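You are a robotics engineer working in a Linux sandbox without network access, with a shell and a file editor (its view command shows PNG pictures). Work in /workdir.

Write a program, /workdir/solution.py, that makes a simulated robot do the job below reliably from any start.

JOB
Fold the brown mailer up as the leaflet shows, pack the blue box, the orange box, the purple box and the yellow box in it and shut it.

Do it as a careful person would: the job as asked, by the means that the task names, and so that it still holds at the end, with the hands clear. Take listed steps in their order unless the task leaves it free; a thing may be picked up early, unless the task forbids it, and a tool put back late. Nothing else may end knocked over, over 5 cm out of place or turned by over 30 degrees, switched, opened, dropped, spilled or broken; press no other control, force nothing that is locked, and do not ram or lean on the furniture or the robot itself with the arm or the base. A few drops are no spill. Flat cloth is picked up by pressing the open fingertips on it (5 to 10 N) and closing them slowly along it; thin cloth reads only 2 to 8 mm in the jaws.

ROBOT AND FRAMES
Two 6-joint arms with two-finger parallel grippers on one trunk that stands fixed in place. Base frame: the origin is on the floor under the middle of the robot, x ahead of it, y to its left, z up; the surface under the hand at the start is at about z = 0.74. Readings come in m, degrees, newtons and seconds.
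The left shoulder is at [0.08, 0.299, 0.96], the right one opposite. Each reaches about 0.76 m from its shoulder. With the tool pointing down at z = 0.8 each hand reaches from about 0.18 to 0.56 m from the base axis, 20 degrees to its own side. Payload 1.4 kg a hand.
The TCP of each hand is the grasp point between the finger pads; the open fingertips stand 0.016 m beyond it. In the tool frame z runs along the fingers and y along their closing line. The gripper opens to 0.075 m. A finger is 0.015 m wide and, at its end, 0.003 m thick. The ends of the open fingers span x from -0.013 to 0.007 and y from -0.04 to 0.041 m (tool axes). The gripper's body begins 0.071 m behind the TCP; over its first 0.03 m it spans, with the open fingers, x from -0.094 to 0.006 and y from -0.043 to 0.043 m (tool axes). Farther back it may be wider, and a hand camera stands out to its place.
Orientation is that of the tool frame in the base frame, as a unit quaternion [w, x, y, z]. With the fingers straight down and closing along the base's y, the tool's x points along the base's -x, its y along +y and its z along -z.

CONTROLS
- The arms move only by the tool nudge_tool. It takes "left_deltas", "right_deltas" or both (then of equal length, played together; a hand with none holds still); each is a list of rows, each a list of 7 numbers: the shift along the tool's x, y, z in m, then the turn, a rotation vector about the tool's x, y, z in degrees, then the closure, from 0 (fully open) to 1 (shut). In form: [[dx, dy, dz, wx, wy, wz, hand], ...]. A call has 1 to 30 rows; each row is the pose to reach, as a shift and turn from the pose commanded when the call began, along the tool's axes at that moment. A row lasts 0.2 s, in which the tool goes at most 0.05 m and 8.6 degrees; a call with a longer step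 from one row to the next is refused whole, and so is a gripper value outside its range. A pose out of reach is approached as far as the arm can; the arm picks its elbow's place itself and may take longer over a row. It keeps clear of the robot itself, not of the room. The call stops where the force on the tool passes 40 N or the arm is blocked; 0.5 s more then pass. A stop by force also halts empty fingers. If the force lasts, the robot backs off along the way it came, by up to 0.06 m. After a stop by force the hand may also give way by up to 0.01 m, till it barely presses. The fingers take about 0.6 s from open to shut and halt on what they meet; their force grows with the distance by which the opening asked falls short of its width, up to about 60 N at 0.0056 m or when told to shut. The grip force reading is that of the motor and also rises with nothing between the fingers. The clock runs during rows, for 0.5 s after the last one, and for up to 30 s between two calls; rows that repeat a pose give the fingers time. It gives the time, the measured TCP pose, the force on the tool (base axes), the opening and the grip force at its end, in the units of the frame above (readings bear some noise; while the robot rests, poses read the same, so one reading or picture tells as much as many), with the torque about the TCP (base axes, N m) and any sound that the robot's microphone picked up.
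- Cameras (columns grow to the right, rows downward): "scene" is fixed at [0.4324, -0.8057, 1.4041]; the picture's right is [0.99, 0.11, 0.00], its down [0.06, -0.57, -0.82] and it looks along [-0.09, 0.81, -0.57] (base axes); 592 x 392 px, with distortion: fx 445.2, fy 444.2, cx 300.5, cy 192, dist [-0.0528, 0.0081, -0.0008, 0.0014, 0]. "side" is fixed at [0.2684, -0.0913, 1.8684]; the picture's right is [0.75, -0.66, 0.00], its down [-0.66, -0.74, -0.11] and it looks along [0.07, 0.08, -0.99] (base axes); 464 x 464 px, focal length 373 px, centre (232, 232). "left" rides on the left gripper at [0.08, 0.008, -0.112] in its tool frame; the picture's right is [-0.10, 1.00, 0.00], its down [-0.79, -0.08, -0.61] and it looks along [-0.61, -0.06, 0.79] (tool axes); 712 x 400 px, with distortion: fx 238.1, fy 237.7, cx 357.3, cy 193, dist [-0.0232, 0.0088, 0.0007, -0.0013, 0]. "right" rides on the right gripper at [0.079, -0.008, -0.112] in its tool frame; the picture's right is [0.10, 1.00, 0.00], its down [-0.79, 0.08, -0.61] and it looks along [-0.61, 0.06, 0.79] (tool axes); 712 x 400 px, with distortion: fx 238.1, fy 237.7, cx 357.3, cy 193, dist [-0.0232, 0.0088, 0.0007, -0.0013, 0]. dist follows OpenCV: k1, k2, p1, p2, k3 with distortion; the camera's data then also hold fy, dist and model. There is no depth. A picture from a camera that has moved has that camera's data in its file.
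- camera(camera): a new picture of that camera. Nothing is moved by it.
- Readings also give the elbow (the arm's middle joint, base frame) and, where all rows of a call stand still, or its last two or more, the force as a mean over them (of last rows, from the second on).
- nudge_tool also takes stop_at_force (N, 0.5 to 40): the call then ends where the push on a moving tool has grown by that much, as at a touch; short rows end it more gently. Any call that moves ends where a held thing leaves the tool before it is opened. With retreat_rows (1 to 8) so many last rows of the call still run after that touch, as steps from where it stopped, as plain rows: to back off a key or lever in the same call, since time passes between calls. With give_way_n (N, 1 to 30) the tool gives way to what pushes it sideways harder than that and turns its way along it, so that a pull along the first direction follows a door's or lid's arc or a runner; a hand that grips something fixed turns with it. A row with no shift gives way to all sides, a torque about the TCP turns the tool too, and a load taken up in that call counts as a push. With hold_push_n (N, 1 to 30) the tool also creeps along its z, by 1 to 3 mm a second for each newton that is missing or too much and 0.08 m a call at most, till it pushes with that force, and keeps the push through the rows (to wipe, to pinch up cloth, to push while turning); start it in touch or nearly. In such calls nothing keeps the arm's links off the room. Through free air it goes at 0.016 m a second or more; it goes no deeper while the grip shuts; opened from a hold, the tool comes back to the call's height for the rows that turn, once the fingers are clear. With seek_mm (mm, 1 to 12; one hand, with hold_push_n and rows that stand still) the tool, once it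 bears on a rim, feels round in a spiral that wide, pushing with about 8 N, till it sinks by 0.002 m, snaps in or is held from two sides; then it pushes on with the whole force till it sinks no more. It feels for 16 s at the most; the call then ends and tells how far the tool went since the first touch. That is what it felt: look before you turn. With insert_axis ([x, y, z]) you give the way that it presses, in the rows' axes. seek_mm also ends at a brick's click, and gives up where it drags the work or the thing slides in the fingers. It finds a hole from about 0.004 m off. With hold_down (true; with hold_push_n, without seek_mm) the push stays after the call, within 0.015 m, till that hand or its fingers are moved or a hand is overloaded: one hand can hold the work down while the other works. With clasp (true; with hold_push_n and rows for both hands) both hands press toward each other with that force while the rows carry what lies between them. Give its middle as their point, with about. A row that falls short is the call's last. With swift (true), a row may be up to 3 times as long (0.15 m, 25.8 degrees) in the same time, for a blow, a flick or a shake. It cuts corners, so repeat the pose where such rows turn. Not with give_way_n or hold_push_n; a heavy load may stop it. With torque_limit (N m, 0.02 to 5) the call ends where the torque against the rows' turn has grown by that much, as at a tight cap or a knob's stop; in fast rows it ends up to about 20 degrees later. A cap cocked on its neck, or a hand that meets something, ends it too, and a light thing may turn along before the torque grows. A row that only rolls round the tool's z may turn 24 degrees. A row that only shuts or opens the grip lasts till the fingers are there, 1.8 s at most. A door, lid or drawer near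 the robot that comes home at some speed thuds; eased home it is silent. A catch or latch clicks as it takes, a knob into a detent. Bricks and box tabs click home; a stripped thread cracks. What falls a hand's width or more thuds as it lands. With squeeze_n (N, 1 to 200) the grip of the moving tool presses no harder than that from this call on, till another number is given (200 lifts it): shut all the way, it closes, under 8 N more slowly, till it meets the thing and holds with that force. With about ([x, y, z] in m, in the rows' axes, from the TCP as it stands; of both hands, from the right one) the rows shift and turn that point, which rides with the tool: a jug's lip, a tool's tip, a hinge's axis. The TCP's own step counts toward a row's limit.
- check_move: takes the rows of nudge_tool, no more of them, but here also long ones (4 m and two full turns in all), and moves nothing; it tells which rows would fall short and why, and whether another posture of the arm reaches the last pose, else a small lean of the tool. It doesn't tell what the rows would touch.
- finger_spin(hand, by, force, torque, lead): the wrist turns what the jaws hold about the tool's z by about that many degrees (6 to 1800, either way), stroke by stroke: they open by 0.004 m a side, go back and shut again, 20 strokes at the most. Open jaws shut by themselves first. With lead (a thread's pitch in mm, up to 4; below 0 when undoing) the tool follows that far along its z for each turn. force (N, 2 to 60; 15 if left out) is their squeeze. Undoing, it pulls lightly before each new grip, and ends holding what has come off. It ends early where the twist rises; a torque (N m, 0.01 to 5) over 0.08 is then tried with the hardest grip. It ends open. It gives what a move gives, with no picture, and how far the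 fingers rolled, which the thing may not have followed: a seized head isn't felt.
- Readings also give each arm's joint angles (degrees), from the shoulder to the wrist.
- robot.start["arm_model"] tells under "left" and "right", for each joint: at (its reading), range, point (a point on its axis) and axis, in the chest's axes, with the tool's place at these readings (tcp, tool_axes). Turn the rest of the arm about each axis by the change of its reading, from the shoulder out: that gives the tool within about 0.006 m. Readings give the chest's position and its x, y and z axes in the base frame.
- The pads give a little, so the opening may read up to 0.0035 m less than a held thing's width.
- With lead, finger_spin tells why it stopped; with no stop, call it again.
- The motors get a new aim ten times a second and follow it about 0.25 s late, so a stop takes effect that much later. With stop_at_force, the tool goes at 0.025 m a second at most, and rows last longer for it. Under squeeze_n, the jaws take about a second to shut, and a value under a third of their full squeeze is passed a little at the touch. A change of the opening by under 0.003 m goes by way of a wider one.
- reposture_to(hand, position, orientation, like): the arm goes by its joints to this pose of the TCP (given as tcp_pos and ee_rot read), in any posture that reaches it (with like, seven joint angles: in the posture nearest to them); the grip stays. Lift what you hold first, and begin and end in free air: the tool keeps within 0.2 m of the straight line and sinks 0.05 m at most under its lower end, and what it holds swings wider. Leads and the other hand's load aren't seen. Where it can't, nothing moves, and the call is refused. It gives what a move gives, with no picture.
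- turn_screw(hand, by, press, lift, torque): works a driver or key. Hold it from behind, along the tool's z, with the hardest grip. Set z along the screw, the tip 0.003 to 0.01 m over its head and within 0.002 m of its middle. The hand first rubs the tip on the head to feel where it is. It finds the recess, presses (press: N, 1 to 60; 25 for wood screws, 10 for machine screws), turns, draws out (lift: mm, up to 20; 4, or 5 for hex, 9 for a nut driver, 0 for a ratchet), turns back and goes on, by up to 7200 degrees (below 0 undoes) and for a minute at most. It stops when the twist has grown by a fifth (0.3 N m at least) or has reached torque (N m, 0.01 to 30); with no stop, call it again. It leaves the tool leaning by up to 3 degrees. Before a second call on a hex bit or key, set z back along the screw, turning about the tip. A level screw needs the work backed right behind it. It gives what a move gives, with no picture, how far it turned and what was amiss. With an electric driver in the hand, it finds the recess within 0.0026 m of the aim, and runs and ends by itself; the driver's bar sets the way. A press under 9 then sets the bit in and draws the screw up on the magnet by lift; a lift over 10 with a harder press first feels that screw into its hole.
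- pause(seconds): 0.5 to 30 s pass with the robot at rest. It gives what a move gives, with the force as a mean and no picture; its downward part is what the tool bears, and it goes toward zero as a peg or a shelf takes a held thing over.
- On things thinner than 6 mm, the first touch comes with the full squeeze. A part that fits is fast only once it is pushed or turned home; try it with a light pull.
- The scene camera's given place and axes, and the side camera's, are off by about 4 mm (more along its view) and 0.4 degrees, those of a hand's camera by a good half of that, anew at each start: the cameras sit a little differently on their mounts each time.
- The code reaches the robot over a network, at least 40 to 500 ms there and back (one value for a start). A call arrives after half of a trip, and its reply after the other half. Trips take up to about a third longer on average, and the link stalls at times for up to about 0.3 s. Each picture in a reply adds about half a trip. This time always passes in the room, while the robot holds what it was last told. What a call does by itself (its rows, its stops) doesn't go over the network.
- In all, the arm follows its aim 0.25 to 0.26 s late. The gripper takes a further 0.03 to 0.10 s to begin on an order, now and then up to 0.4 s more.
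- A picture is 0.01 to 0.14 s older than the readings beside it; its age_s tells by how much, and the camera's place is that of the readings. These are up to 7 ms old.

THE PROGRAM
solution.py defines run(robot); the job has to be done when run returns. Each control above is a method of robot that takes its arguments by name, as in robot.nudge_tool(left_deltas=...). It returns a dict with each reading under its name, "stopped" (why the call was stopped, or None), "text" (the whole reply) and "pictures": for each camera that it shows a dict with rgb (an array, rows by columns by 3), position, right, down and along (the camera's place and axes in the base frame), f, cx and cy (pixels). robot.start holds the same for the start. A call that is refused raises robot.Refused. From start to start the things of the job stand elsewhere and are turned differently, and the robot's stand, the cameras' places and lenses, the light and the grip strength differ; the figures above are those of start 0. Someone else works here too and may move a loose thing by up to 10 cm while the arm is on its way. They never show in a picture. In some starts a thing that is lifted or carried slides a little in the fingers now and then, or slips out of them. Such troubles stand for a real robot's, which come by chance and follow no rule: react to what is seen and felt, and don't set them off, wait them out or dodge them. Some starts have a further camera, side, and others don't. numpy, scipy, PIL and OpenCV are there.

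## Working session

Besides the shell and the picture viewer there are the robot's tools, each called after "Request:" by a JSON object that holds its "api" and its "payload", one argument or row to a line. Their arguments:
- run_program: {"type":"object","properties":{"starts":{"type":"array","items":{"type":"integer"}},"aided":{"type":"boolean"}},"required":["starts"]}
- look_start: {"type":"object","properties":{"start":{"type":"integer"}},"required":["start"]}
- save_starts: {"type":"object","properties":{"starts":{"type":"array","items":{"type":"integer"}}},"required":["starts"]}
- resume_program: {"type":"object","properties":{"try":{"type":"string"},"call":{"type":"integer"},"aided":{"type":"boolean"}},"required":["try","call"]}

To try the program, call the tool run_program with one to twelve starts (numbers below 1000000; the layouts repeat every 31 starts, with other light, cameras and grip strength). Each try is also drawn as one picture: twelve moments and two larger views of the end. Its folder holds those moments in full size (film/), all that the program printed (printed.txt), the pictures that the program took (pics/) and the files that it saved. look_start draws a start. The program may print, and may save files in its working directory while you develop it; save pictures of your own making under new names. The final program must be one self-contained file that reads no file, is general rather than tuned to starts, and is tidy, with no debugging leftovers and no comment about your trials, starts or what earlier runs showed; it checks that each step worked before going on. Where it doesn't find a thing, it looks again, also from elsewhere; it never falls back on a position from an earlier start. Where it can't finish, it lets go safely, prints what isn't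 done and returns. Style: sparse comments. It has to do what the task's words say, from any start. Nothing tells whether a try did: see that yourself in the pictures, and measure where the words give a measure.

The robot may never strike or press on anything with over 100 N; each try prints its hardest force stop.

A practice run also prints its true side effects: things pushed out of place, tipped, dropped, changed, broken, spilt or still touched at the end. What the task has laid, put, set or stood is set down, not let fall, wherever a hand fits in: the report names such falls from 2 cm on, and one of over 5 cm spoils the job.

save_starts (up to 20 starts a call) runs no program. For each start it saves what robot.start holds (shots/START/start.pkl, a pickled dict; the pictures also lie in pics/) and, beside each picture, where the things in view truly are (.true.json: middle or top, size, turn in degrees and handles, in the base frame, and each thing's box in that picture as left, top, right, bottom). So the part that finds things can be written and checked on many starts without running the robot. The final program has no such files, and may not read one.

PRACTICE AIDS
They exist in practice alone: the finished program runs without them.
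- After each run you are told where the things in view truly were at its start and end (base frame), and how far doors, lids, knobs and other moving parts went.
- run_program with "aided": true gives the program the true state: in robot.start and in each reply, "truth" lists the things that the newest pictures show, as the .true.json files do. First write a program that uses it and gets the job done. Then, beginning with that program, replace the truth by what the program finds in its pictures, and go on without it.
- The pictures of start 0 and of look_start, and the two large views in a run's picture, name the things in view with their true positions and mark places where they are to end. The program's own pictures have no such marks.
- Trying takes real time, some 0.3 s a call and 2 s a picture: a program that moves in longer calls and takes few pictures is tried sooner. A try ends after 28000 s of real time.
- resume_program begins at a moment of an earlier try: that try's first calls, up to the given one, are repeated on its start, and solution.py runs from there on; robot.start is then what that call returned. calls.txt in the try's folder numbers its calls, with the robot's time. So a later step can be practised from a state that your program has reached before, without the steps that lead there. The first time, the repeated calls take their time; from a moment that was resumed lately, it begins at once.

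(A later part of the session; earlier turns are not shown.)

```bash
cd /workdir && wc -l src/*.py && cat src/a_head.py src/b_chain.py src/c_model.py
```

```text
   55 src/a_head.py
   61 src/b_chain.py
   49 src/base0.py
  107 src/c_model.py
  315 src/d_vision.py
  105 src/dev.py
  204 src/e_rig.py
  277 src/f_fold.py
  172 src/g_carry.py
   29 src/kin0.py
  152 src/z_job.py
 1526 total
"""Folds a roll-end mailer from its flat blank, packs four boxes in it and shuts it."""
import re

import cv2
import numpy as np
from scipy.ndimage import map_coordinates
from scipy.optimize import minimize
from scipy.spatial.transform import Rotation

TABLE = 0.74
X, Y, Z = np.eye(3)
MM = 0.001


class Failed(Exception):
    pass


def vec(*v):
    return np.array(v if len(v) > 1 else v[0], float)


def unit(v):
    v = np.asarray(v, float)
    return v / (np.linalg.norm(v, axis=-1, keepdims=True) + 1e-12)


def cross(a, b):
    return a[..., [1, 2, 0]] * b[..., [2, 0, 1]] - a[..., [2, 0, 1]] * b[..., [1, 2, 0]]


def expm(w):
    return cv2.Rodrigues(np.asarray(w, float))[0]


def logm(R):
    return Rotation.from_matrix(R).as_rotvec()


def turn(axis, degrees):
    return expm(np.radians(degrees) * axis)


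def sin(degrees):
    return np.sin(np.radians(degrees))


def cos(degrees):
    return np.cos(np.radians(degrees))


def wrap(degrees, period=360):
    return (degrees + period / 2) % period - period / 2


# ---------------------------------------------------------------- arm model

TIP = vec(0, 0, 0.016)
SAG = np.radians([0, 0.07, 0.05, 0.35, 0.4, 0])    # gear flex per N m
PLAY = np.radians([0.18, 0, 0, 0, 0.08, 0.08])     # backlash that gravity doesn't take up
DRAG = np.radians([0.25, 0.55, 0.55, 0.45, 0.42, 0.43])    # lag from friction
STIFFNESS = vec(80, 80, 80, 10, 10, 10)
USUAL_LOAD = vec(0, 9, 5, 0.7, 0, 0)


class Chain:
    """Kinematics of one arm up to the middle of its fingertips."""

    def __init__(self, model, chest, chest_axes):
        C = vec(chest_axes).T
        self.used = [i for i, a in enumerate(model["axis"]) if np.linalg.norm(a) > 0.5]
        self.axis = unit(vec(model["axis"])[self.used] @ C.T)
        self.point = vec(model["point"])[self.used] @ C.T + chest
        self.at = np.radians(model["at"])[self.used]
        self.low, self.high = np.radians(model["range"])[self.used].T
        self.R = Rotation.from_matrix(C @ vec(model["tool_axes"]).T).as_matrix()
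        self.tip = C @ vec(model["tcp"]) + chest + self.R @ TIP

    def fk(self, q):
        R, t = np.eye(3), np.zeros(3)
        axes, points = np.empty((6, 3)), np.empty((6, 3))
        for i, angle in enumerate(q - self.at):
            axes[i], points[i] = R @ self.axis[i], R @ self.point[i] + t
            R = R @ expm(self.axis[i] * angle)
            t = points[i] - R @ self.point[i]
        return R @ self.tip + t, R @ self.R, axes, points

    def ik(self, p, R, q, low=None, high=None):
        low, high = (self.low, self.high) if low is None else (low, high)
        q = np.clip(q, low, high)
        for _ in range(40):
            p0, R0, axes, points = self.fk(q)
            miss = np.r_[p - p0, 0.05 * logm(R @ R0.T)]
            J = np.r_[cross(axes, p0 - points).T, 0.05 * axes.T]
            for _ in range(2):
                step = np.linalg.solve(J.T @ J + 1e-6 * np.eye(6), J.T @ miss)
                J[:, ((q <= low) & (step < 0)) | ((q >= high) & (step > 0))] = 0
            size = abs(step).max()
            if size < 1e-4:
                break
            q = np.clip(q + step * min(1, 0.3 / size), low, high)
        return q, np.linalg.norm(miss)

    def yielding(self, q, push):
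        p, _, axes, points = self.fk(q)
        return (cross(axes, p - points) @ push[:3] + axes @ push[3:]) * (1 / STIFFNESS + SAG)

    def load(self, q):
        p, R, axes, at = self.fk(q)
        mass = vec(0, 1.4, 1.0, 0.45, 0.4, 0.7)
        where = vec(at[0], (at[1] + at[2]) / 2, (at[2] + at[3]) / 2, at[4], at[5],
                    p + R @ vec(-0.044, 0, -0.106))
        moment = vec([mass[j:] @ (where[j:] - at[j]) for j in range(6)])
        return 9.8 * (cross(moment, -Z) * axes).sum(1) - USUAL_LOAD


# ---------------------------------------------------------------- mailer model
# The mailer's frame, in mm: x to its right, y toward its lid, z up from the table.

CARD = 3.0
HALF_DEPTH, HALF_WIDTH, HEIGHT, LID = 56.5, 103.2, 55.0, 109.8


def mirrored(half):
    return half + [(-u, v) for u, v in half[::-1]]


def cut_panels():
    """name: (parent, point of its crease, axis of its crease, outline when flat)"""
    panels = {
        "base": (None, (0, 0), X, mirrored([(103.2, -56.5), (103.2, 56.5)])),
        "front": ("base", (0, -56.5), -X, mirrored(
            [(4, -101), (9, -105), (11, -111.5), (101, -111.5), (101, -56.5)])),
        "back": ("base", (0, 56.5), X, mirrored([(101, 56.5), (101, 111.5)])),
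        "lid": ("back", (0, 111.5), X, mirrored([(93, 111.5), (93, 221.3)])),
        "flap": ("lid", (0, 221.3), X, mirrored(
            [(87.5, 221.3), (87.5, 250), (86, 257.5), (82, 263.6), (76, 267.7), (68.5, 269.2)])),
    }
    ear = [(100, 59.3), (149, 59.3), (152, 62.3), (152, 93.7), (127.5, 107.6), (100, 109.3)]
    for s in (-1, 1):
        for name, parent, u, outline in (
                ("front ear", "front", 100, [(u, -v) for u, v in ear[::-1]]),
                ("back ear", "back", 100, ear),
                ("outer", "base", 103.2, [(103.2, -57.5), (158.3, -57.5), (158.3, 57.5), (103.2, 57.5)]),
                ("top", ("outer", s), 158.3, [(158.3, -53.3), (165.2, -53.3), (165.2, 53.3), (158.3, 53.3)]),
                ("inner", ("top", s), 165.2, [(165.2, -53.3), (218, -50.2), (218, 50.2), (165.2, 53.3)]),
                ("wing", "lid", 91.8, [(91.8, 114), (103, 117), (113, 124), (122, 134), (130, 146),
                                       (138, 160), (138, 197.5), (91.8, 214)])):
            panels[name, s] = (parent, (s * u, 0), -s * Y, [(s * u, v) for u, v in outline][::s])
    return panels


PANELS = cut_panels()
NAMES = list(PANELS)
INDEX = {name: i for i, name in enumerate(NAMES)}
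PARENT = [INDEX.get(panel[0], -1) for panel in PANELS.values()]
PIVOT = vec([(*panel[1], CARD / 2) for panel in PANELS.values()]) * MM
AXIS = vec([panel[2] for panel in PANELS.values()])
OUTLINE = [vec(panel[3]) for panel in PANELS.values()]


def carried_by():
    carried = np.eye(len(NAMES), dtype=bool)
    for i in range(1, len(NAMES)):
        carried[i] |= carried[PARENT[i]]
    return carried


def panel_masks():
    masks = np.zeros((len(NAMES), 600, 600), np.uint8)
    for mask, outline in zip(masks, OUTLINE):
        cv2.fillPoly(mask, [np.round((outline + 300) * 8).astype(np.int32)], 1, shift=3)
    return masks.astype(bool)


def edge_points(step=4):
    owner, points, outward = [], [], []
    for i, outline in enumerate(OUTLINE):
        for a, b in zip(outline, np.roll(outline, -1, 0)):
            count = int(np.linalg.norm(b - a) / step)
            for p in [a + (b - a) * (k + 0.5) / count for k in range(count)]:
                if not (abs(p[0]) > 217 and 16 < abs(p[1]) < 43):
                    owner.append(i)
                    points.append((*p, CARD / 2))
                    outward.append(unit([b[1] - a[1], a[0] - b[0], 0]))
    return np.array(owner), vec(points) * MM, vec(outward)


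CARRIED = carried_by()
MASKS = panel_masks()
EDGE_OWNER, EDGE_POINT, EDGE_OUT = edge_points()


class Shape:
    """The panels' places for a pose (x, y, yaw) and crease angles in radians."""

    def __init__(self, pose, angles):
        self.R, self.t = np.empty((len(NAMES), 3, 3)), np.empty((len(NAMES), 3))
        self.R[0], self.t[0] = expm(Z * pose[2]), (pose[0], pose[1], TABLE)
        for i in range(1, len(NAMES)):
            R, t = self.R[PARENT[i]], self.t[PARENT[i]]
            self.R[i] = R @ expm(AXIS[i] * angles[i])
            self.t[i] = t + (R - self.R[i]) @ PIVOT[i]

    def place(self, owner, points):
        return self.direct(owner, points) + self.t[owner]

    def direct(self, owner, directions):
        return np.einsum("...ij,...j->...i", self.R[owner], directions)

    def corners(self, i):
        return self.place(i, np.c_[OUTLINE[i], np.full(len(OUTLINE[i]), CARD / 2)] * MM)

    def cast(self, origin, rays):
        """Distance along each ray to each panel; infinite where it misses."""
        o = np.einsum("kji,kj->ki", self.R, origin - self.t)[:, None]
        d = rays @ self.R
        reach = (CARD / 2 * MM - o[..., 2]) / (d[..., 2] + 1e-12)
        uv = np.clip((o[..., :2] + reach[..., None] * d[..., :2]) / MM + 300.5, 0, 599).astype(int)
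        hit = MASKS[np.arange(len(NAMES))[:, None], uv[..., 1], uv[..., 0]]
        return np.where(hit & (reach > 0), reach, np.inf)
```

```bash
cd /workdir && cat src/d_vision.py
```

```text
# ---------------------------------------------------------------- seeing

HANDS = ("left", "right")
CAMERAS = HANDS + ("scene", "side")


class View:
    """A picture and where its camera really stood."""

    def __init__(self, name, picture, q=None, slack=None):
        self.name, self.q, self.slack = name, q, slack
        self.rgb = np.asarray(picture["rgb"], np.float32)
        self.told_at = vec(picture["position"])
        axes = vec([picture[k] for k in ("right", "down", "along")]).T
        self.told_R = Rotation.from_matrix(axes).as_matrix()
        self.at, self.R = self.told_at, self.told_R
        self.focal = vec(picture["f"], picture.get("fy", picture["f"]))
        self.centre = vec(picture["cx"], picture["cy"]) - 0.5
        self.dist = vec(picture.get("dist", np.zeros(5)))

    def project(self, points):
        c = (points - self.at) @ self.R
        x, y = np.moveaxis(c[..., :2] / np.maximum(c[..., 2:], 0.01), -1, 0)
        k1, k2, p1, p2, k3 = self.dist
        r = np.minimum(x * x + y * y, 4)
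        gain = 1 + r * (k1 + r * (k2 + r * k3))
        return np.stack([x * gain + 2 * p1 * x * y + p2 * (r + 2 * x * x),
                         y * gain + 2 * p2 * x * y + p1 * (r + 2 * y * y)], -1) * self.focal + self.centre

    def shows(self, points, margin=4):
        px = self.project(points)
        size = vec(self.rgb.shape[1::-1])
        return ((points - self.at) @ self.R[:, 2] > 0.02) & ((px > margin) & (px < size - 1 - margin)).all(-1)

    def colours(self, px):
        px = np.clip(px, -9, 2000).astype(np.float32)
        return cv2.remap(self.rgb, px[..., 0], px[..., 1], cv2.INTER_LINEAR)

    def at_height(self, px, z):
        flat = cv2.undistortPoints(((px - self.centre) / self.focal).reshape(1, 1, 2), np.eye(3), self.dist)
        ray = self.R @ np.r_[flat.ravel(), 1]
        return self.at + ray * (z - self.at[2]) / min(ray[2], -1e-3)

    def hsv(self):
        return np.moveaxis(cv2.cvtColor(cv2.GaussianBlur(self.rgb, (0, 0), 0.7) / 255, cv2.COLOR_RGB2HSV), -1, 0)

    def silhouette(self, shape, panels=range(len(NAMES))):
        mask = np.zeros(self.rgb.shape[:2], np.uint8)
        for i in panels:
            cv2.fillPoly(mask, [np.round(self.project(shape.corners(i))).astype(np.int32)], 1)
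        return mask


def warmth(rgb):
    """Above zero on card, well below on the green table, about zero on grey."""
    r, g, b = np.moveaxis(rgb, -1, 0)
    return (r - 0.6 * g - 0.4 * b) / (r + g + 20)


class Belief:
    """Gaussian estimate of the mailer's pose and creases and of the errors of arms and cameras."""

    def __init__(self, chains):
        self.chains, self.part = chains, {}
        sigma = []
        blocks = [("pose", [0.02, 0.02, 0.1]), ("angles", [1e-4] * len(NAMES))]
        for name in CAMERAS:
            blocks.append(((name, "bloom"), [0.5]))
            if name in HANDS:
                blocks += [((name, "zero"), np.radians([0.8, 0.8, 0.8, 2, 2, 3])),
                           ((name, "jitter"), np.radians([0.12, 0.08, 0.08, 0.15, 0.15, 0.15])),
                           ((name, "sag"), 0.5 * SAG + 1e-7),
                           ((name, "mount"), [0.002] * 3 + [0.004] * 3)]
            else:
                blocks.append(((name, "mount"), [0.005] * 3 + [0.007] * 3))
        for key, values in blocks:
            self.part[key] = np.arange(len(sigma), len(sigma) + len(values))
            sigma += list(values)
        self.prior = vec(sigma)
        self.x, self.P = np.zeros(len(sigma)), np.diag(self.prior ** 2)

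    def __getitem__(self, key):
        return self.x[self.part[key]]

    def reset(self, index, value, sigma):
        self.x[index] = value
        self.P[index, :] = 0
        self.P[:, index] = 0
        self.P[index, index] = np.square(sigma)

    def expect(self, name, degrees, spread):
        self.reset(self.part["angles"][INDEX[name]], np.radians(degrees), np.radians(spread))

    def loosen(self, mm, degrees):
        index = self.part["pose"]
        self.P[index, index] += np.square([mm * MM, mm * MM, np.radians(degrees)])

    def angle(self, name):
        return np.degrees(self["angles"][INDEX[name]])

    def spread(self, name):
        i = self.part["angles"][INDEX[name]]
        return np.degrees(np.sqrt(self.P[i, i]))

    def shape(self):
        return Shape(self["pose"], self["angles"])

    def joint_error(self, hand, q):
        return self[hand, "zero"] + (SAG + self[hand, "sag"]) * self.chains[hand].load(q)

    def seat(self, view):
        """Puts the view's camera in its estimated place; gives the twists that each unknown adds."""
        mount = self[view.name, "mount"]
        spin, slide = np.zeros((2, len(self.x), 3))
        R = np.eye(3)
        if view.name in HANDS:
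            chain = self.chains[view.name]
            p0, R0 = chain.fk(view.q)[:2]
            q = view.q + self.joint_error(view.name, view.q) - PLAY * view.slack + self[view.name, "jitter"]
            p, R, axes, points = chain.fk(q)
            view.at = p + R @ (R0.T @ (view.told_at - p0) + mount[:3])
            view.R = R @ expm(mount[3:]) @ R0.T @ view.told_R
            for key, gain in (((view.name, "jitter"), 1), ((view.name, "zero"), 1),
                              ((view.name, "sag"), chain.load(view.q)[:, None])):
                spin[self.part[key]], slide[self.part[key]] = gain * axes, gain * cross(points, axes)
        else:
            view.at, view.R = view.told_at + mount[:3], expm(mount[3:]) @ view.told_R
        index = self.part[view.name, "mount"]
        slide[index[:3]], spin[index[3:]], slide[index[3:]] = R.T, R.T, cross(view.at, R.T)
        return spin, slide

    def contours(self, view, shape):
        """Points of the panels' edges that stand against the background."""
        owner = EDGE_OWNER
        points, outward = shape.place(owner, EDGE_POINT), shape.direct(owner, EDGE_OUT)
        normal = shape.R[owner][:, :, 2]
        across = unit(cross(cross(normal, outward), points - view.at))
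        across *= np.sign((across * outward).sum(1))[:, None]
        reach = np.linalg.norm(points - view.at, axis=1)
        seen = shape.cast(view.at, unit(points - view.at)).min(0) > reach - 0.004
        points = points + normal * (CARD / 2 * MM * np.sign((normal * across).sum(1)))[:, None]
        beside = points + across * (0.001 + 3 * reach / view.focal[0])[:, None]
        free = np.isinf(shape.cast(view.at, unit(beside - view.at)).min(0))
        keep = seen & free & view.shows(points)
        return owner[keep], points[keep], across[keep]

    def linearise(self, view):
        spin, slide = self.seat(view)
        shape = self.shape()
        owner, points, across = self.contours(view, shape)
        px = view.project(points)
        flow = np.stack([view.project(points + 1e-4 * axis) - px for axis in (X, Y, Z)], -1) / 1e-4
        along = unit(np.einsum("nij,nj->ni", flow, cross(across, points - view.at)))
        normal = along[:, ::-1] * [1, -1]
        gradient = np.einsum("ni,nij->nj", normal, flow)
        flip = np.sign((gradient * across).sum(1))[:, None]
        normal, gradient = normal * flip, gradient * flip
        moment = cross(points, gradient)
        J = -(moment @ spin.T + gradient @ slide.T)
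        J[:, self.part["pose"]] = np.c_[gradient[:, :2], cross(points - shape.t[0], gradient)[:, 2]]
        every = np.arange(len(NAMES))
        axes, pivots = shape.direct(every, AXIS), shape.place(every, PIVOT)
        J[:, self.part["angles"]] = (moment @ axes.T + gradient @ cross(pivots, axes).T) * CARRIED[owner]
        J[:, self.part[view.name, "bloom"]] = 1
        return px + normal * self[view.name, "bloom"], normal, J

    def measure(self, view, root, shrink):
        px, normal, J = self.linearise(view)
        K = J @ root
        window = np.clip(3 * shrink * np.linalg.norm(K, axis=1), 2.5, 40)
        return (K, window, *find_edges(view, px, normal, window)) if len(px) else None

    def absorb(self, views):
        """Fits the estimate to pictures of one moment; gives the share of the visible outline that agrees."""
        for hand in HANDS:
            self.reset(self.part[hand, "jitter"], 0, self.prior[self.part[hand, "jitter"]])
        x0, root = self.x.copy(), np.linalg.cholesky(self.P)
        z = np.zeros(len(x0))
        for shrink in (1, 0.7, 0.45, 0.25, 0.12, 0.05, 0, 0):
            parts = [part for part in (self.measure(view, root, shrink) for view in views) if part]
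            if not parts:
                self.x = x0
                return 0
            K, window, offset, found, visible = map(np.concatenate, zip(*parts))
            target, scale = offset + K @ z, 0.25 * window
            for _ in range(4):
                weight = found / (1 + ((target - K @ z) / scale) ** 2) / (1 + scale) ** 2
                H = np.eye(len(z)) + K.T @ (K * weight[:, None])
                z = np.linalg.solve(H, K.T @ (weight * target))
            self.x = x0 + root @ z
        self.P = root @ np.linalg.solve(H, root.T)
        self.P = (self.P + self.P.T) / 2
        for view in views:
            self.seat(view)
        return (found & visible & (abs(target - K @ z) < 1.2)).sum() / (visible.sum() + 20)


def find_edges(view, px, normal, window):
    """Offsets along the normals to where card gives way to the table."""
    half = np.ceil(window.max()) + 4
    s = np.arange(-half, half + 0.1, 0.5)
    w = warmth(view.colours(px[:, None] + normal[:, None] * s[:, None]))
    inside, outside, s = w[:, :-12], w[:, 12:], s[6:-6]
    drop = (w[:, 4:-8] - w[:, 8:-4]) * (inside > 0.03) * (outside < -0.04) * (inside - outside > 0.12)
    score = drop * np.exp(-0.7 * (s / window[:, None]) ** 2) * (abs(s) <= window[:, None])
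    best, rows = score.argmax(1), np.arange(len(px))
    near = w[rows[:, None], best[:, None] + np.arange(13)]
    share = np.clip((near - near[:, -1:]) / (near[:, :1] - near[:, -1:] + 1e-9), 0, 1)
    visible = (abs(inside[:, len(s) // 2]) > 0.04) & (abs(outside[:, len(s) // 2]) > 0.04)
    return s[best] + 0.5 * share.sum(1) - 3.25, score.max(1) > 0.03, visible


def locate_blank(views):
    """Rough pose of the flat blank, by matching its outline to the table seen from above."""
    cell = 0.006
    x, y = np.meshgrid(np.arange(-0.15, 1.0, cell), np.arange(-0.7, 0.7, cell))
    ground = np.stack([x, y, np.full_like(x, TABLE)], -1)
    evidence = np.zeros(x.shape, np.float32)
    for view in views:
        w = warmth(view.colours(view.project(ground))) * view.shows(ground)
        evidence += (w > 0.04) * 1.0 - (w < -0.04)
    best = (-np.inf, None)
    for yaw in range(0, 360, 4):
        blank = np.zeros((105, 105), np.uint8)
        for outline in OUTLINE:
            corners = outline @ turn(Z, yaw)[:2, :2].T * MM / cell + 52
            cv2.fillPoly(blank, [np.round(corners * 8).astype(np.int32)], 1, shift=3)
        ring = cv2.dilate(blank, np.ones((9, 9))) - blank
        template = (blank / blank.sum() - ring / ring.sum()).astype(np.float32)
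        _, score, _, (i, j) = cv2.minMaxLoc(cv2.matchTemplate(evidence, template, cv2.TM_CCORR))
        if score > best[0]:
            best = (score, vec(x[j + 52, i + 52], y[j + 52, i + 52], np.radians(wrap(yaw))))
    return best[1], best[0] / len(views)


def find_leaflet(views):
    """Points on the table that the white leaflet hides from the robot."""
    x, y = np.meshgrid(np.arange(0.52, 0.85, 0.004), np.arange(-0.4, 0.4, 0.004))
    ground = np.stack([x, y, np.full_like(x, TABLE)], -1)
    votes = np.zeros(x.shape)
    for view in views:
        rgb = view.colours(view.project(ground))
        dim, bright = rgb.min(-1), rgb.max(-1)
        votes += view.shows(ground) * (1.0 * (dim > np.maximum(0.8 * bright, 125)) - (dim < 0.75 * bright - 5))
    return ground[cv2.morphologyEx(np.uint8(votes > 1), cv2.MORPH_OPEN, np.ones((3, 3))) > 0]


# name: size in mm, range of hue, least saturation
BOXES = {"orange": ((62, 28, 28), (10, 43), 0.33), "purple": ((62, 28, 28), (245, 325), 0.17),
         "blue": ((96, 35, 35), (197, 240), 0.33), "yellow": ((58, 22, 22), (43, 68), 0.45)}
CUBE = vec([(i, j, k) for i in (-1, 1) for j in (-1, 1) for k in (-1, 1)]) / 2


class Paint:
    """Where a picture shows one box's colour and where it shows the table."""

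    def __init__(self, view, name, ignored=None):
        size, (low, high), least = BOXES[name]
        hue, saturation, value = view.hsv()
        self.view, self.corners = view, CUBE * size * MM
        self.mask = (low < hue) & (hue < high) & (saturation > least) & (saturation * value > 0.09)
        if ignored is not None:
            self.mask &= cv2.dilate(view.silhouette(ignored), np.ones((5, 5))) == 0
        table = (110 < hue) & (hue < 186) & (saturation > 0.2)
        self.sums = [np.pad(np.cumsum(mask, 1), ((1, 1), (1, 0))).astype(float) for mask in (self.mask, table)]

    def areas(self, centre, R, margin=0.0):
        """Pixels of colour, of table and of anything inside the outline of a box that lies so."""
        corners = (self.corners + margin * np.sign(self.corners)) @ R.T + centre
        hull = cv2.convexHull(self.view.project(corners).astype(np.float32))[:, 0]
        sides = np.roll(hull, -1, 0) - hull
        px = hull[:, None] + sides[:, None] * np.arange(0.025, 1, 0.05)[:, None]
        counts = [map_coordinates(sums, [px[..., 1] + 1, px[..., 0] + 0.5], order=1, mode="nearest").mean(1)
                  @ sides[:, 1] for sums in self.sums]
        return vec(*counts, cv2.contourArea(hull))

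    def blobs(self, z):
        _, _, stats, middles = cv2.connectedComponentsWithStats(
            cv2.morphologyEx(np.uint8(self.mask), cv2.MORPH_CLOSE, np.ones((5, 5))))
        return [self.view.at_height(middle, z) for middle, area in zip(middles[1:], stats[1:, 4]) if area > 25]


def fit_box(paints, lie, start, steps):
    """The parameters of lie(), which gives a centre and axes, that cover most colour and least table."""
    def loss(x):
        return sum(paint.areas(*lie(x)) @ (-1, 1, 0.1) for paint in paints)
    return minimize(loss, start, method="Nelder-Mead",
                    options=dict(initial_simplex=np.r_[[start], start + np.diag(steps)], maxfev=140)).x


def find_box(name, views, mailer):
    """A box's x, y and yaw on the table, or None."""
    paints = [Paint(view, name, mailer if name in ("orange", "yellow") else None) for view in views]
    z = TABLE + BOXES[name][0][2] / 2 * MM

    def lie(x):
        return vec(x[0], x[1], z), turn(Z, x[2])

    def merit(x):
        merits = []
        for paint in paints:
            if paint.view.shows(lie(x)[0]):
                inner = paint.areas(*lie(x))
                ring = paint.areas(*lie(x), 0.012) - inner
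                inner, ring = inner / inner[2], ring / ring[2]
                merits.append((inner[0] - inner[1] - 2 * ring[0]) * min(1, 1.6 * ring[1]))
        return sum(merits)

    spots = [vec(p[0], p[1], 0) for paint in paints for p in paint.blobs(z) if 0.1 < p[0] < 0.85 and abs(p[1]) < 0.7]
    starts = [max((spot + yaw * Z for yaw in range(0, 180, 30)), key=merit) for spot in spots]
    fits = [fit_box(paints, lie, start, (0.008, 0.008, 15)) for start in sorted(starts, key=merit)[-4:]]
    best = max(fits, key=merit, default=None)
    return best if fits and merit(best) > 0.3 else None
```

```bash
cd /workdir && cat src/e_rig.py src/g_carry.py
```

```text
# ---------------------------------------------------------------- moving

OPEN = 75.0
SIDE_NAME = {-1: "left", 1: "right"}


class Pose:
    """Place of the fingertips' middle, the tool's axes, the opening in mm and the push that the tool exerts."""

    def __init__(self, p, R, gap=0.0, push=np.zeros(6)):
        self.p, self.R, self.gap, self.push = p, R, gap, push

    def toward(self, other, share):
        return Pose(self.p + share * (other.p - self.p), self.R @ expm(share * logm(self.R.T @ other.R)),
                    self.gap + share * (other.gap - self.gap), self.push + share * (other.push - self.push))

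    def shifted(self, by):
        return Pose(self.p + by, self.R, self.gap)

    def turned(self, point, axis, degrees):
        R = turn(axis, degrees)
        return Pose(point + R @ (self.p - point), R @ self.R, self.gap)

    def opened(self, gap):
        return Pose(self.p, self.R, gap)


def attitude(camera, lean=0.0, tilt=0.0):
    """Fingers down, the camera at a bearing; the hand leans toward it and tilts to the left of it."""
    return turn(Z, camera) @ turn(X, -tilt) @ turn(Y, lean) @ np.diag([1.0, -1, -1])


def above(s, x, y, height, camera=-90.0, lean=0.0, tilt=0.0, gap=OPEN):
    """A pose over the table, written for the right side and mirrored by s; y counts outward."""
    return Pose(vec(x, -s * y, TABLE + height), attitude(s * (camera - 90), lean, s * tilt), gap)


class Arm:
    def __init__(self, name, belief, reply):
        self.name, self.belief, self.chain = name, belief, belief.chains[name]
        self.read(reply)
        self.adopt()

    def read(self, reply):
        self.q = np.radians(reply[self.name + "_joint angles"])[self.chain.used]
        self.gap = reply[self.name + "_finger_gap"] / MM
        self.force = vec(reply[self.name + "_contact_force"])

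    def adopt(self):
        """Takes the present pose as the commanded one."""
        self.aim, self.sent, self.way = self.q, self.q, np.zeros(6)
        self.goal = self.pose()

    def slack(self):
        return np.clip((self.sent - self.q) / DRAG * 1.5, -1, 1)

    def pose(self):
        lag = self.sent - self.q
        flex = SAG * STIFFNESS * (lag - np.clip(lag, -DRAG, DRAG))
        q = self.q + self.belief.joint_error(self.name, self.q) - PLAY * self.slack() - flex
        return Pose(*self.chain.fk(q)[:2], self.gap)

    def solve(self, pose, seed):
        error = self.belief.joint_error(self.name, seed)
        low, high = self.chain.low + np.radians([2, 2, 28, 2, 2, 2]), self.chain.high - np.radians([2, 2, 6, 2, 2, 2])
        q, miss = self.chain.ik(pose.p, pose.R, seed + error, low + error, high + error)
        return q - error, miss

    def compliance(self):
        p, _, axes, points = self.chain.fk(self.aim)
        J = cross(axes, p - points)
        return J.T * (1 / STIFFNESS + SAG) @ J

    def lead(self, push):
        """Joint offsets that make the push, short of the lag at which the arm counts as blocked."""
        if not push.any():
            return 0
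        lag = np.linalg.norm(self.compliance() @ push[:3]) / MM
        return self.chain.yielding(self.aim, push) / max(1, lag / (42 + 3.2 * np.linalg.norm(push[:3])))

    def rows_between(self, a, b, step, swing):
        give = self.compliance() @ (b.push - a.push)[:3]
        return (max(np.linalg.norm(b.p - a.p) / MM / step, np.degrees(np.linalg.norm(logm(a.R.T @ b.R))) / swing)
                + np.linalg.norm(give) / 0.012)

    def rows(self, poses):
        """Rows for nudge_tool that lead each joint by as much as friction and push hold it back."""
        p0, R0 = p, R = self.chain.fk(self.sent)[:2]
        rows, self.miss = [], 0
        for pose in poses:
            q, miss = self.solve(pose, self.aim)
            self.miss = max(self.miss, miss)
            self.way = np.clip(self.way + (q - self.aim) / np.radians(0.2), -1, 1)
            self.aim, self.goal = q, pose
            wanted = q + (DRAG + PLAY) * self.way + self.lead(pose.push)
            p1, R1 = self.chain.fk(wanted)[:2]
            length = max(np.linalg.norm(p1 - p) / 0.046, np.linalg.norm(logm(R.T @ R1)) / 0.145, 1)
            self.sent = self.sent + (wanted - self.sent) / length
            p, R = self.chain.fk(self.sent)[:2]
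            row = np.r_[R0.T @ (p - R @ TIP - p0 + R0 @ TIP), np.degrees(logm(R0.T @ R)),
                        np.clip(1 - pose.gap / OPEN, 0, 1)]
            rows.append([float(value) for value in row])
        return rows


class Rig:
    """The two arms and the cameras. Side -1 is the left, +1 the right."""

    def __init__(self, robot):
        self.robot = robot
        start = robot.start
        self.belief = Belief({hand: Chain(start["arm_model"][hand], vec(start["chest position"]),
                                          start["chest axes"]) for hand in HANDS})
        self.arm = {s: Arm(name, self.belief, start) for s, name in SIDE_NAME.items()}
        self.fixed = [name for name in ("scene", "side") if name in start["pictures"]]
        self.heard = ""

    def view(self, name, picture=None):
        name = SIDE_NAME.get(name, name)
        picture = picture or self.robot.camera(camera=name)["pictures"][name]
        for arm in self.arm.values():
            if arm.name == name:
                return View(name, picture, arm.q, arm.slack())
        return View(name, picture)

    def views(self, *names):
        views = [self.view(name) for name in names]
        for view in views:
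            self.belief.seat(view)
        return views

    def look(self, *names):
        return self.belief.absorb(self.views(*names))

    def plan(self, ways, step, swing):
        paths = {s: [self.arm[s].goal] for s in ways}
        for i in range(max(map(len, ways.values()))):
            legs = {s: (paths[s][-1], way[min(i, len(way) - 1)]) for s, way in ways.items()}
            count = int(max(self.arm[s].rows_between(*legs[s], step, swing) for s in legs)) + 1
            for s, (a, b) in legs.items():
                paths[s] += [a.toward(b, (k + 1) / count) for k in range(count)]
        return {s: path[1:] for s, path in paths.items()}

    def move(self, ways, step=30.0, swing=6.0, wait=0, **options):
        """Leads the hands together through their poses, by up to step mm and swing degrees a row."""
        paths = {s: path + path[-1:] * wait for s, path in self.plan(ways, step, swing).items()}
        slips = 0
        while any(paths.values()):
            rows = {SIDE_NAME[s] + "_deltas": self.arm[s].rows(path[:30]) for s, path in paths.items()}
            reply = self.robot.nudge_tool(**rows, **options)
            self.heard += reply["text"]
            for arm in self.arm.values():
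                arm.read(reply)
            if not (reply["stopped"] or "as far as the arm can" in reply["text"]):
                paths = {s: path[30:] for s, path in paths.items()}
                continue
            slip = re.search(r"stopped in row (\d+).*left the tool", reply["text"])
            row = int(slip[1]) - 1 if slip else 0
            rest = {s: paths[s][row:] if s in paths else [arm.goal] for s, arm in self.arm.items()}
            for arm in self.arm.values():
                arm.adopt()
            slips += 1
            if not slip or slips > 4:
                raise Failed(reply["stopped"] or "a pose was out of reach")
            paths = self.plan(rest, step, swing)

    def go(self, s, *poses, **options):
        self.move({s: poses}, **options)

    def trace(self, s, poses, limit, step=10.0):
        """Follows poses under load, adding to each push what the lag at the last one showed missing."""
        arm, extra = self.arm[s], np.zeros(6)
        for pose in poses:
            self.go(s, Pose(pose.p, pose.R, pose.gap, pose.push + extra), step=step)
            extra[:3] += 0.7 * np.linalg.solve(arm.compliance() + 0.002 * np.eye(3), pose.p - arm.pose().p)
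            extra *= min(1, limit / (np.linalg.norm(extra) + 1e-9))

    def both(self, way, **options):
        self.move({s: way(s) for s in self.arm}, **options)

    def at(self, s, u, v, w, camera, lean=0.0, tilt=0.0, gap=0.0, finger=0, push=(0, 0, 0)):
        """A pose in the mailer's frame (mm, degrees), written for the right side and mirrored by s.

        With finger 1 the point is the tip of the finger that a positive tilt lowers, with -1 the other's."""
        x, y, yaw = self.belief["pose"]
        frame = expm(Z * yaw)
        R = frame @ attitude(90 + s * (camera - 90), lean, s * tilt)
        lever, force = -R[:, 1] * s * finger * gap / 2 * MM, frame @ (vec(push) * [s, 1, 1])
        return Pose(vec(x, y, TABLE) + frame @ vec(s * u, v, w) * MM - lever, R, gap,
                    np.r_[force, cross(lever, force)])

    def crease(self, name):
        shape, i = self.belief.shape(), INDEX[name]
        return shape.place(i, PIVOT[i]), shape.direct(i, AXIS[i])

    def local(self, p):
        x, y, yaw = self.belief["pose"]
        return expm(Z * yaw).T @ (p - vec(x, y, TABLE)) / MM

    def fingertip(self, s, finger=1):
        pose = self.arm[s].pose()
        return self.local(pose.p - s * finger * pose.R[:, 1] * pose.gap / 2 * MM) * [s, 1, 1]




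# ---------------------------------------------------------------- handling the boxes

CHEST = vec(-0.08, -0.44, 0.80), vec(0.168, 0.44, 0.85)
GRIP_DEPTH = 14 * MM
SQUEEZE = 35
MIDDLE = vec(0, 48, CARD) * MM
PARKING = [(0.365, 0.45), (0.485, 0.45), (0.40, 0.52), (0.50, 0.51), (0.31, 0.50)]
SURVEY = [(0.33, 0.42, 0.25, -90, 0), (0.40, 0.17, 0.27, -90, 15), (0.31, 0.27, 0.24, -90, -22)]


def hand_points(pose):
    """Points on the fingers, the rail that they run on, the camera and the wrist."""
    fingers = [(x, k * (pose.gap / 2 + back), -d) for d in (0, 12, 24, 36, 60) for k in (-1, 1)
               for x in (7, 0, -8 - 0.66 * d) for back in (0, 3 + 0.28 * d)]
    rail = [(x, y, z) for x in (-94, -44, 6) for y in (-43, 0, 43) for z in (-87, -101)]
    camera = [(x, y, z) for x in (50, 100) for y in (-20, 20) for z in (-115, -141)]
    wrist = [(x, y, -215) for x in (-78, -10) for y in (-34, 34)]
    return vec(fingers + rail + camera + wrist) * MM @ pose.R.T + pose.p


def distance(points, low, high):
    return np.linalg.norm(np.maximum(0, np.maximum(low - points, points - high)), axis=1).min()


def box_centre(name, place):
    return vec(place[0], place[1], TABLE + BOXES[name][0][2] / 2 * MM)


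class Packer(Folder):
    def __init__(self, robot):
        super().__init__(robot)
        self.boxes = {}

    def feasible(self, s, *poses):
        """Whether the arm can go straight through these poses, clear of the table and its own chest."""
        arm, q = self.arm[s], self.arm[s].aim
        for pose in [poses[0]] + [a.toward(b, k / 4) for a, b in zip(poses, poses[1:]) for k in range(1, 5)]:
            points = hand_points(pose)
            if distance(points, *CHEST) < 0.033 or points[:, 2].min() < TABLE + min(0.001, pose.p[2] - TABLE - 0.007):
                return False
            q, miss = arm.solve(pose, q)
            if miss > 0.001:
                return False
        return True

    def clearance(self, points, skip=None):
        return min([distance((points - box_centre(name, place)) @ turn(Z, place[2]),
                             *np.outer([-0.5, 0.5], BOXES[name][0]) * MM)
                    for name, place in self.boxes.items() if name != skip], default=1)

    def grasps(self, s, name):
        """Pairs of approach and grasp, the most upright first."""
        (length, width, height), place = BOXES[name][0], self.boxes[name]
        options = [(abs(lean) + 2 * abs(skew) + 2.5 * abs(tilt) + 35 * (way % 2) + 200 * abs(along), way, lean, skew,
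                    tilt, along) for way in range(4) for lean in (0, 12, 24, 35, 45, -12, -24, -35)
                   for skew in (0, -12, 12, -24, 24) for tilt in (0, -10, 10, -20, 20) for along in (0, -0.25, 0.25)
                   if way % 2 == 0 or (length < OPEN - 10 and not (skew or along))]
        for _, way, lean, skew, tilt, along in sorted(options):
            R = attitude(place[2] + 90 * way + skew, lean, tilt)
            p = box_centre(name, place) + turn(Z, place[2]) @ vec(along * length * MM, 0, height / 2 * MM - GRIP_DEPTH)
            gap = OPEN if way % 2 else min(OPEN, width + 20 + 0.6 * abs(skew) + 0.4 * abs(tilt))
            grasp = Pose(p + R[:, 2] * [0.006, 0.006, 0], R, gap)
            approach = grasp.shifted(0.05 * Z - R[:, 2] * [0.03, 0.03, 0])
            if self.clearance(hand_points(grasp), name) > 0.004 and self.feasible(s, grasp, approach):
                yield approach, grasp

    def settle(self, s, pose, **options):
        """Goes to a pose in free air and makes up for where the soft joints come to rest."""
        self.go(s, pose, **options)
        error = self.arm[s].pose().p - pose.p
        return np.clip(-error, -0.01, 0.01)

    def holds(self, s, name):
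        return self.arm[s].gap > BOXES[name][0][1] - 6

    def spot(self, names, views):
        """Updates the places of the boxes that these pictures show; gives the names of the others."""
        found = {name: find_box(name, views, self.belief.shape()) for name in names}
        self.boxes.update({name: place for name, place in found.items() if place is not None})
        return [name for name in names if found[name] is None]

    def search(self, name):
        for stand in SURVEY:
            self.both(lambda s: [above(s, *stand)])
            if not self.spot([name], self.views(-1, 1, *self.fixed)):
                return
        raise Failed(f"the {name} box is nowhere to be seen")

    def aside(self, s):
        return above(s, 0.37, 0.34, 0.13)

    def pick(self, name):
        """Grips a box where a last look shows it; gives the side of the hand."""
        for _ in range(6):
            before = self.boxes[name]
            s = 1 if before[1] < 0 else -1
            self.go(s, self.aside(s))
            approach, grasp = next(self.grasps(s, name), (None, None))
            if grasp:
                self.go(s, approach)
            if not grasp or self.spot([name], self.views(s)):
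                self.search(name)
                continue
            shift = box_centre(name, self.boxes[name]) - box_centre(name, before)
            twist = wrap(self.boxes[name][2] - before[2], 180)
            if np.linalg.norm(shift) > 0.015 or abs(twist) > 12:
                continue
            grasp = grasp.turned(box_centre(name, before), Z, twist).shifted(shift)
            grasp = grasp.shifted(self.settle(s, grasp.shifted(0.03 * Z), step=10))
            self.go(s, grasp.shifted(0.028 * Z), grasp, step=8)
            self.go(s, grasp.opened(0), wait=4, squeeze_n=SQUEEZE)
            if self.holds(s, name):
                return s
            self.go(s, grasp, grasp, approach, squeeze_n=200)
        raise Failed(f"the {name} box could not be gripped")

    def set_down(self, s, pose, play):
        pose = pose.shifted(self.settle(s, pose.shifted(0.012 * Z), step=10))
        self.go(s, pose.shifted(-0.002 * Z), step=4)
        pose = pose.opened(min(OPEN, self.arm[s].gap + play))
        self.go(s, pose, wait=2, squeeze_n=200)
        self.go(s, pose.shifted(0.075 * Z), step=10)

    def park(self, name):
        """Sets a box down at the side, out of the way of the folding."""
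        s = self.pick(name)
        held, centre = self.arm[s].pose().opened(0), box_centre(name, self.boxes[name])
        spots = [vec(x, -s * y, centre[2]) for x, y in PARKING]
        for spot in [spot for spot in spots if self.clearance(spot[None], name) > 0.058]:
            for yaw in (0, 180, 30, -30, 150, -150, 60, -60, 120, -120, 90, -90):
                down = held.turned(centre, Z, wrap(yaw - self.boxes[name][2])).shifted(spot - centre)
                way = [held.shifted(0.045 * Z), down.shifted(0.045 * Z)]
                if self.clearance(hand_points(down), name) > 0.015 and self.feasible(s, way[0].toward(way[1], 0.1),
                                                                                    way[1], down):
                    self.go(s, *way, step=18)
                    if self.holds(s, name):
                        self.set_down(s, down, 14)
                        self.boxes[name] = vec(*spot[:2], yaw)
                    return self.go(s, self.aside(s), squeeze_n=200)
        raise Failed(f"there is no room to set the {name} box aside")

    def press_pose(self, s, points, twist):
        """The most upright way for a hand to press on the first point and follow it to the second."""
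        for lean, tilt in ((0, 14), (12, 16), (24, 20), (34, 24), (40, 32), (-12, 16), (-24, 16)):
            poses = [Pose(point, turn(Z, k * twist / 2) @ attitude(180, lean, s * tilt))
                     for k, point in zip((-1, 1), points)]
            if self.feasible(s, poses[0].shifted(0.04 * Z), *poses):
                break
        return poses

    def drag(self, shift, twist, force=7):
        """Both hands press on the flat blank and slide and turn it about its middle."""
        middle = self.belief.shape().place(0, MIDDLE)
        ends = {s: self.press_pose(s, [middle + k * shift - turn(Z, (k - 0.5) * twist) @ Y * s * 0.088
                                       for k in (0, 1)], twist) for s in self.arm}

        def at(s, share, down=0, up=0.0, pull=0 * X):
            pose = ends[s][0].toward(ends[s][1], share)
            return Pose(pose.p + up * Z, pose.R, 0, np.r_[pull - down * Z, 0, 0, 0])
        self.both(lambda s: [at(s, 0, 0, 0.06), at(s, 0, 0, 0.012)])
        self.both(lambda s: [at(s, 0), at(s, 0, force)], step=4)
        slip = {s: (arm.pose().p - at(s, 0).p) for s, arm in self.arm.items()}
        pull = {s: 0.4 * force * unit(b.p - a.p) * min(1, np.linalg.norm(b.p - a.p) / 0.01) for s, (a, b) in ends.items()}
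        for share in (0.3, 0.6, 0.85, 1, 1):
            self.both(lambda s: [at(s, share, force, 0, pull[s])], step=7, swing=3)
            for s, arm in self.arm.items():
                lag = (at(s, share).p + slip[s] - arm.pose().p) * [1, 1, 0]
                pull[s] = np.clip(pull[s] + 130 * lag, -0.75 * force, 0.75 * force)
        reached = {s: arm.pose().opened(0) for s, arm in self.arm.items()}
        self.both(lambda s: [reached[s], reached[s].shifted(0.05 * Z)], step=10)
```

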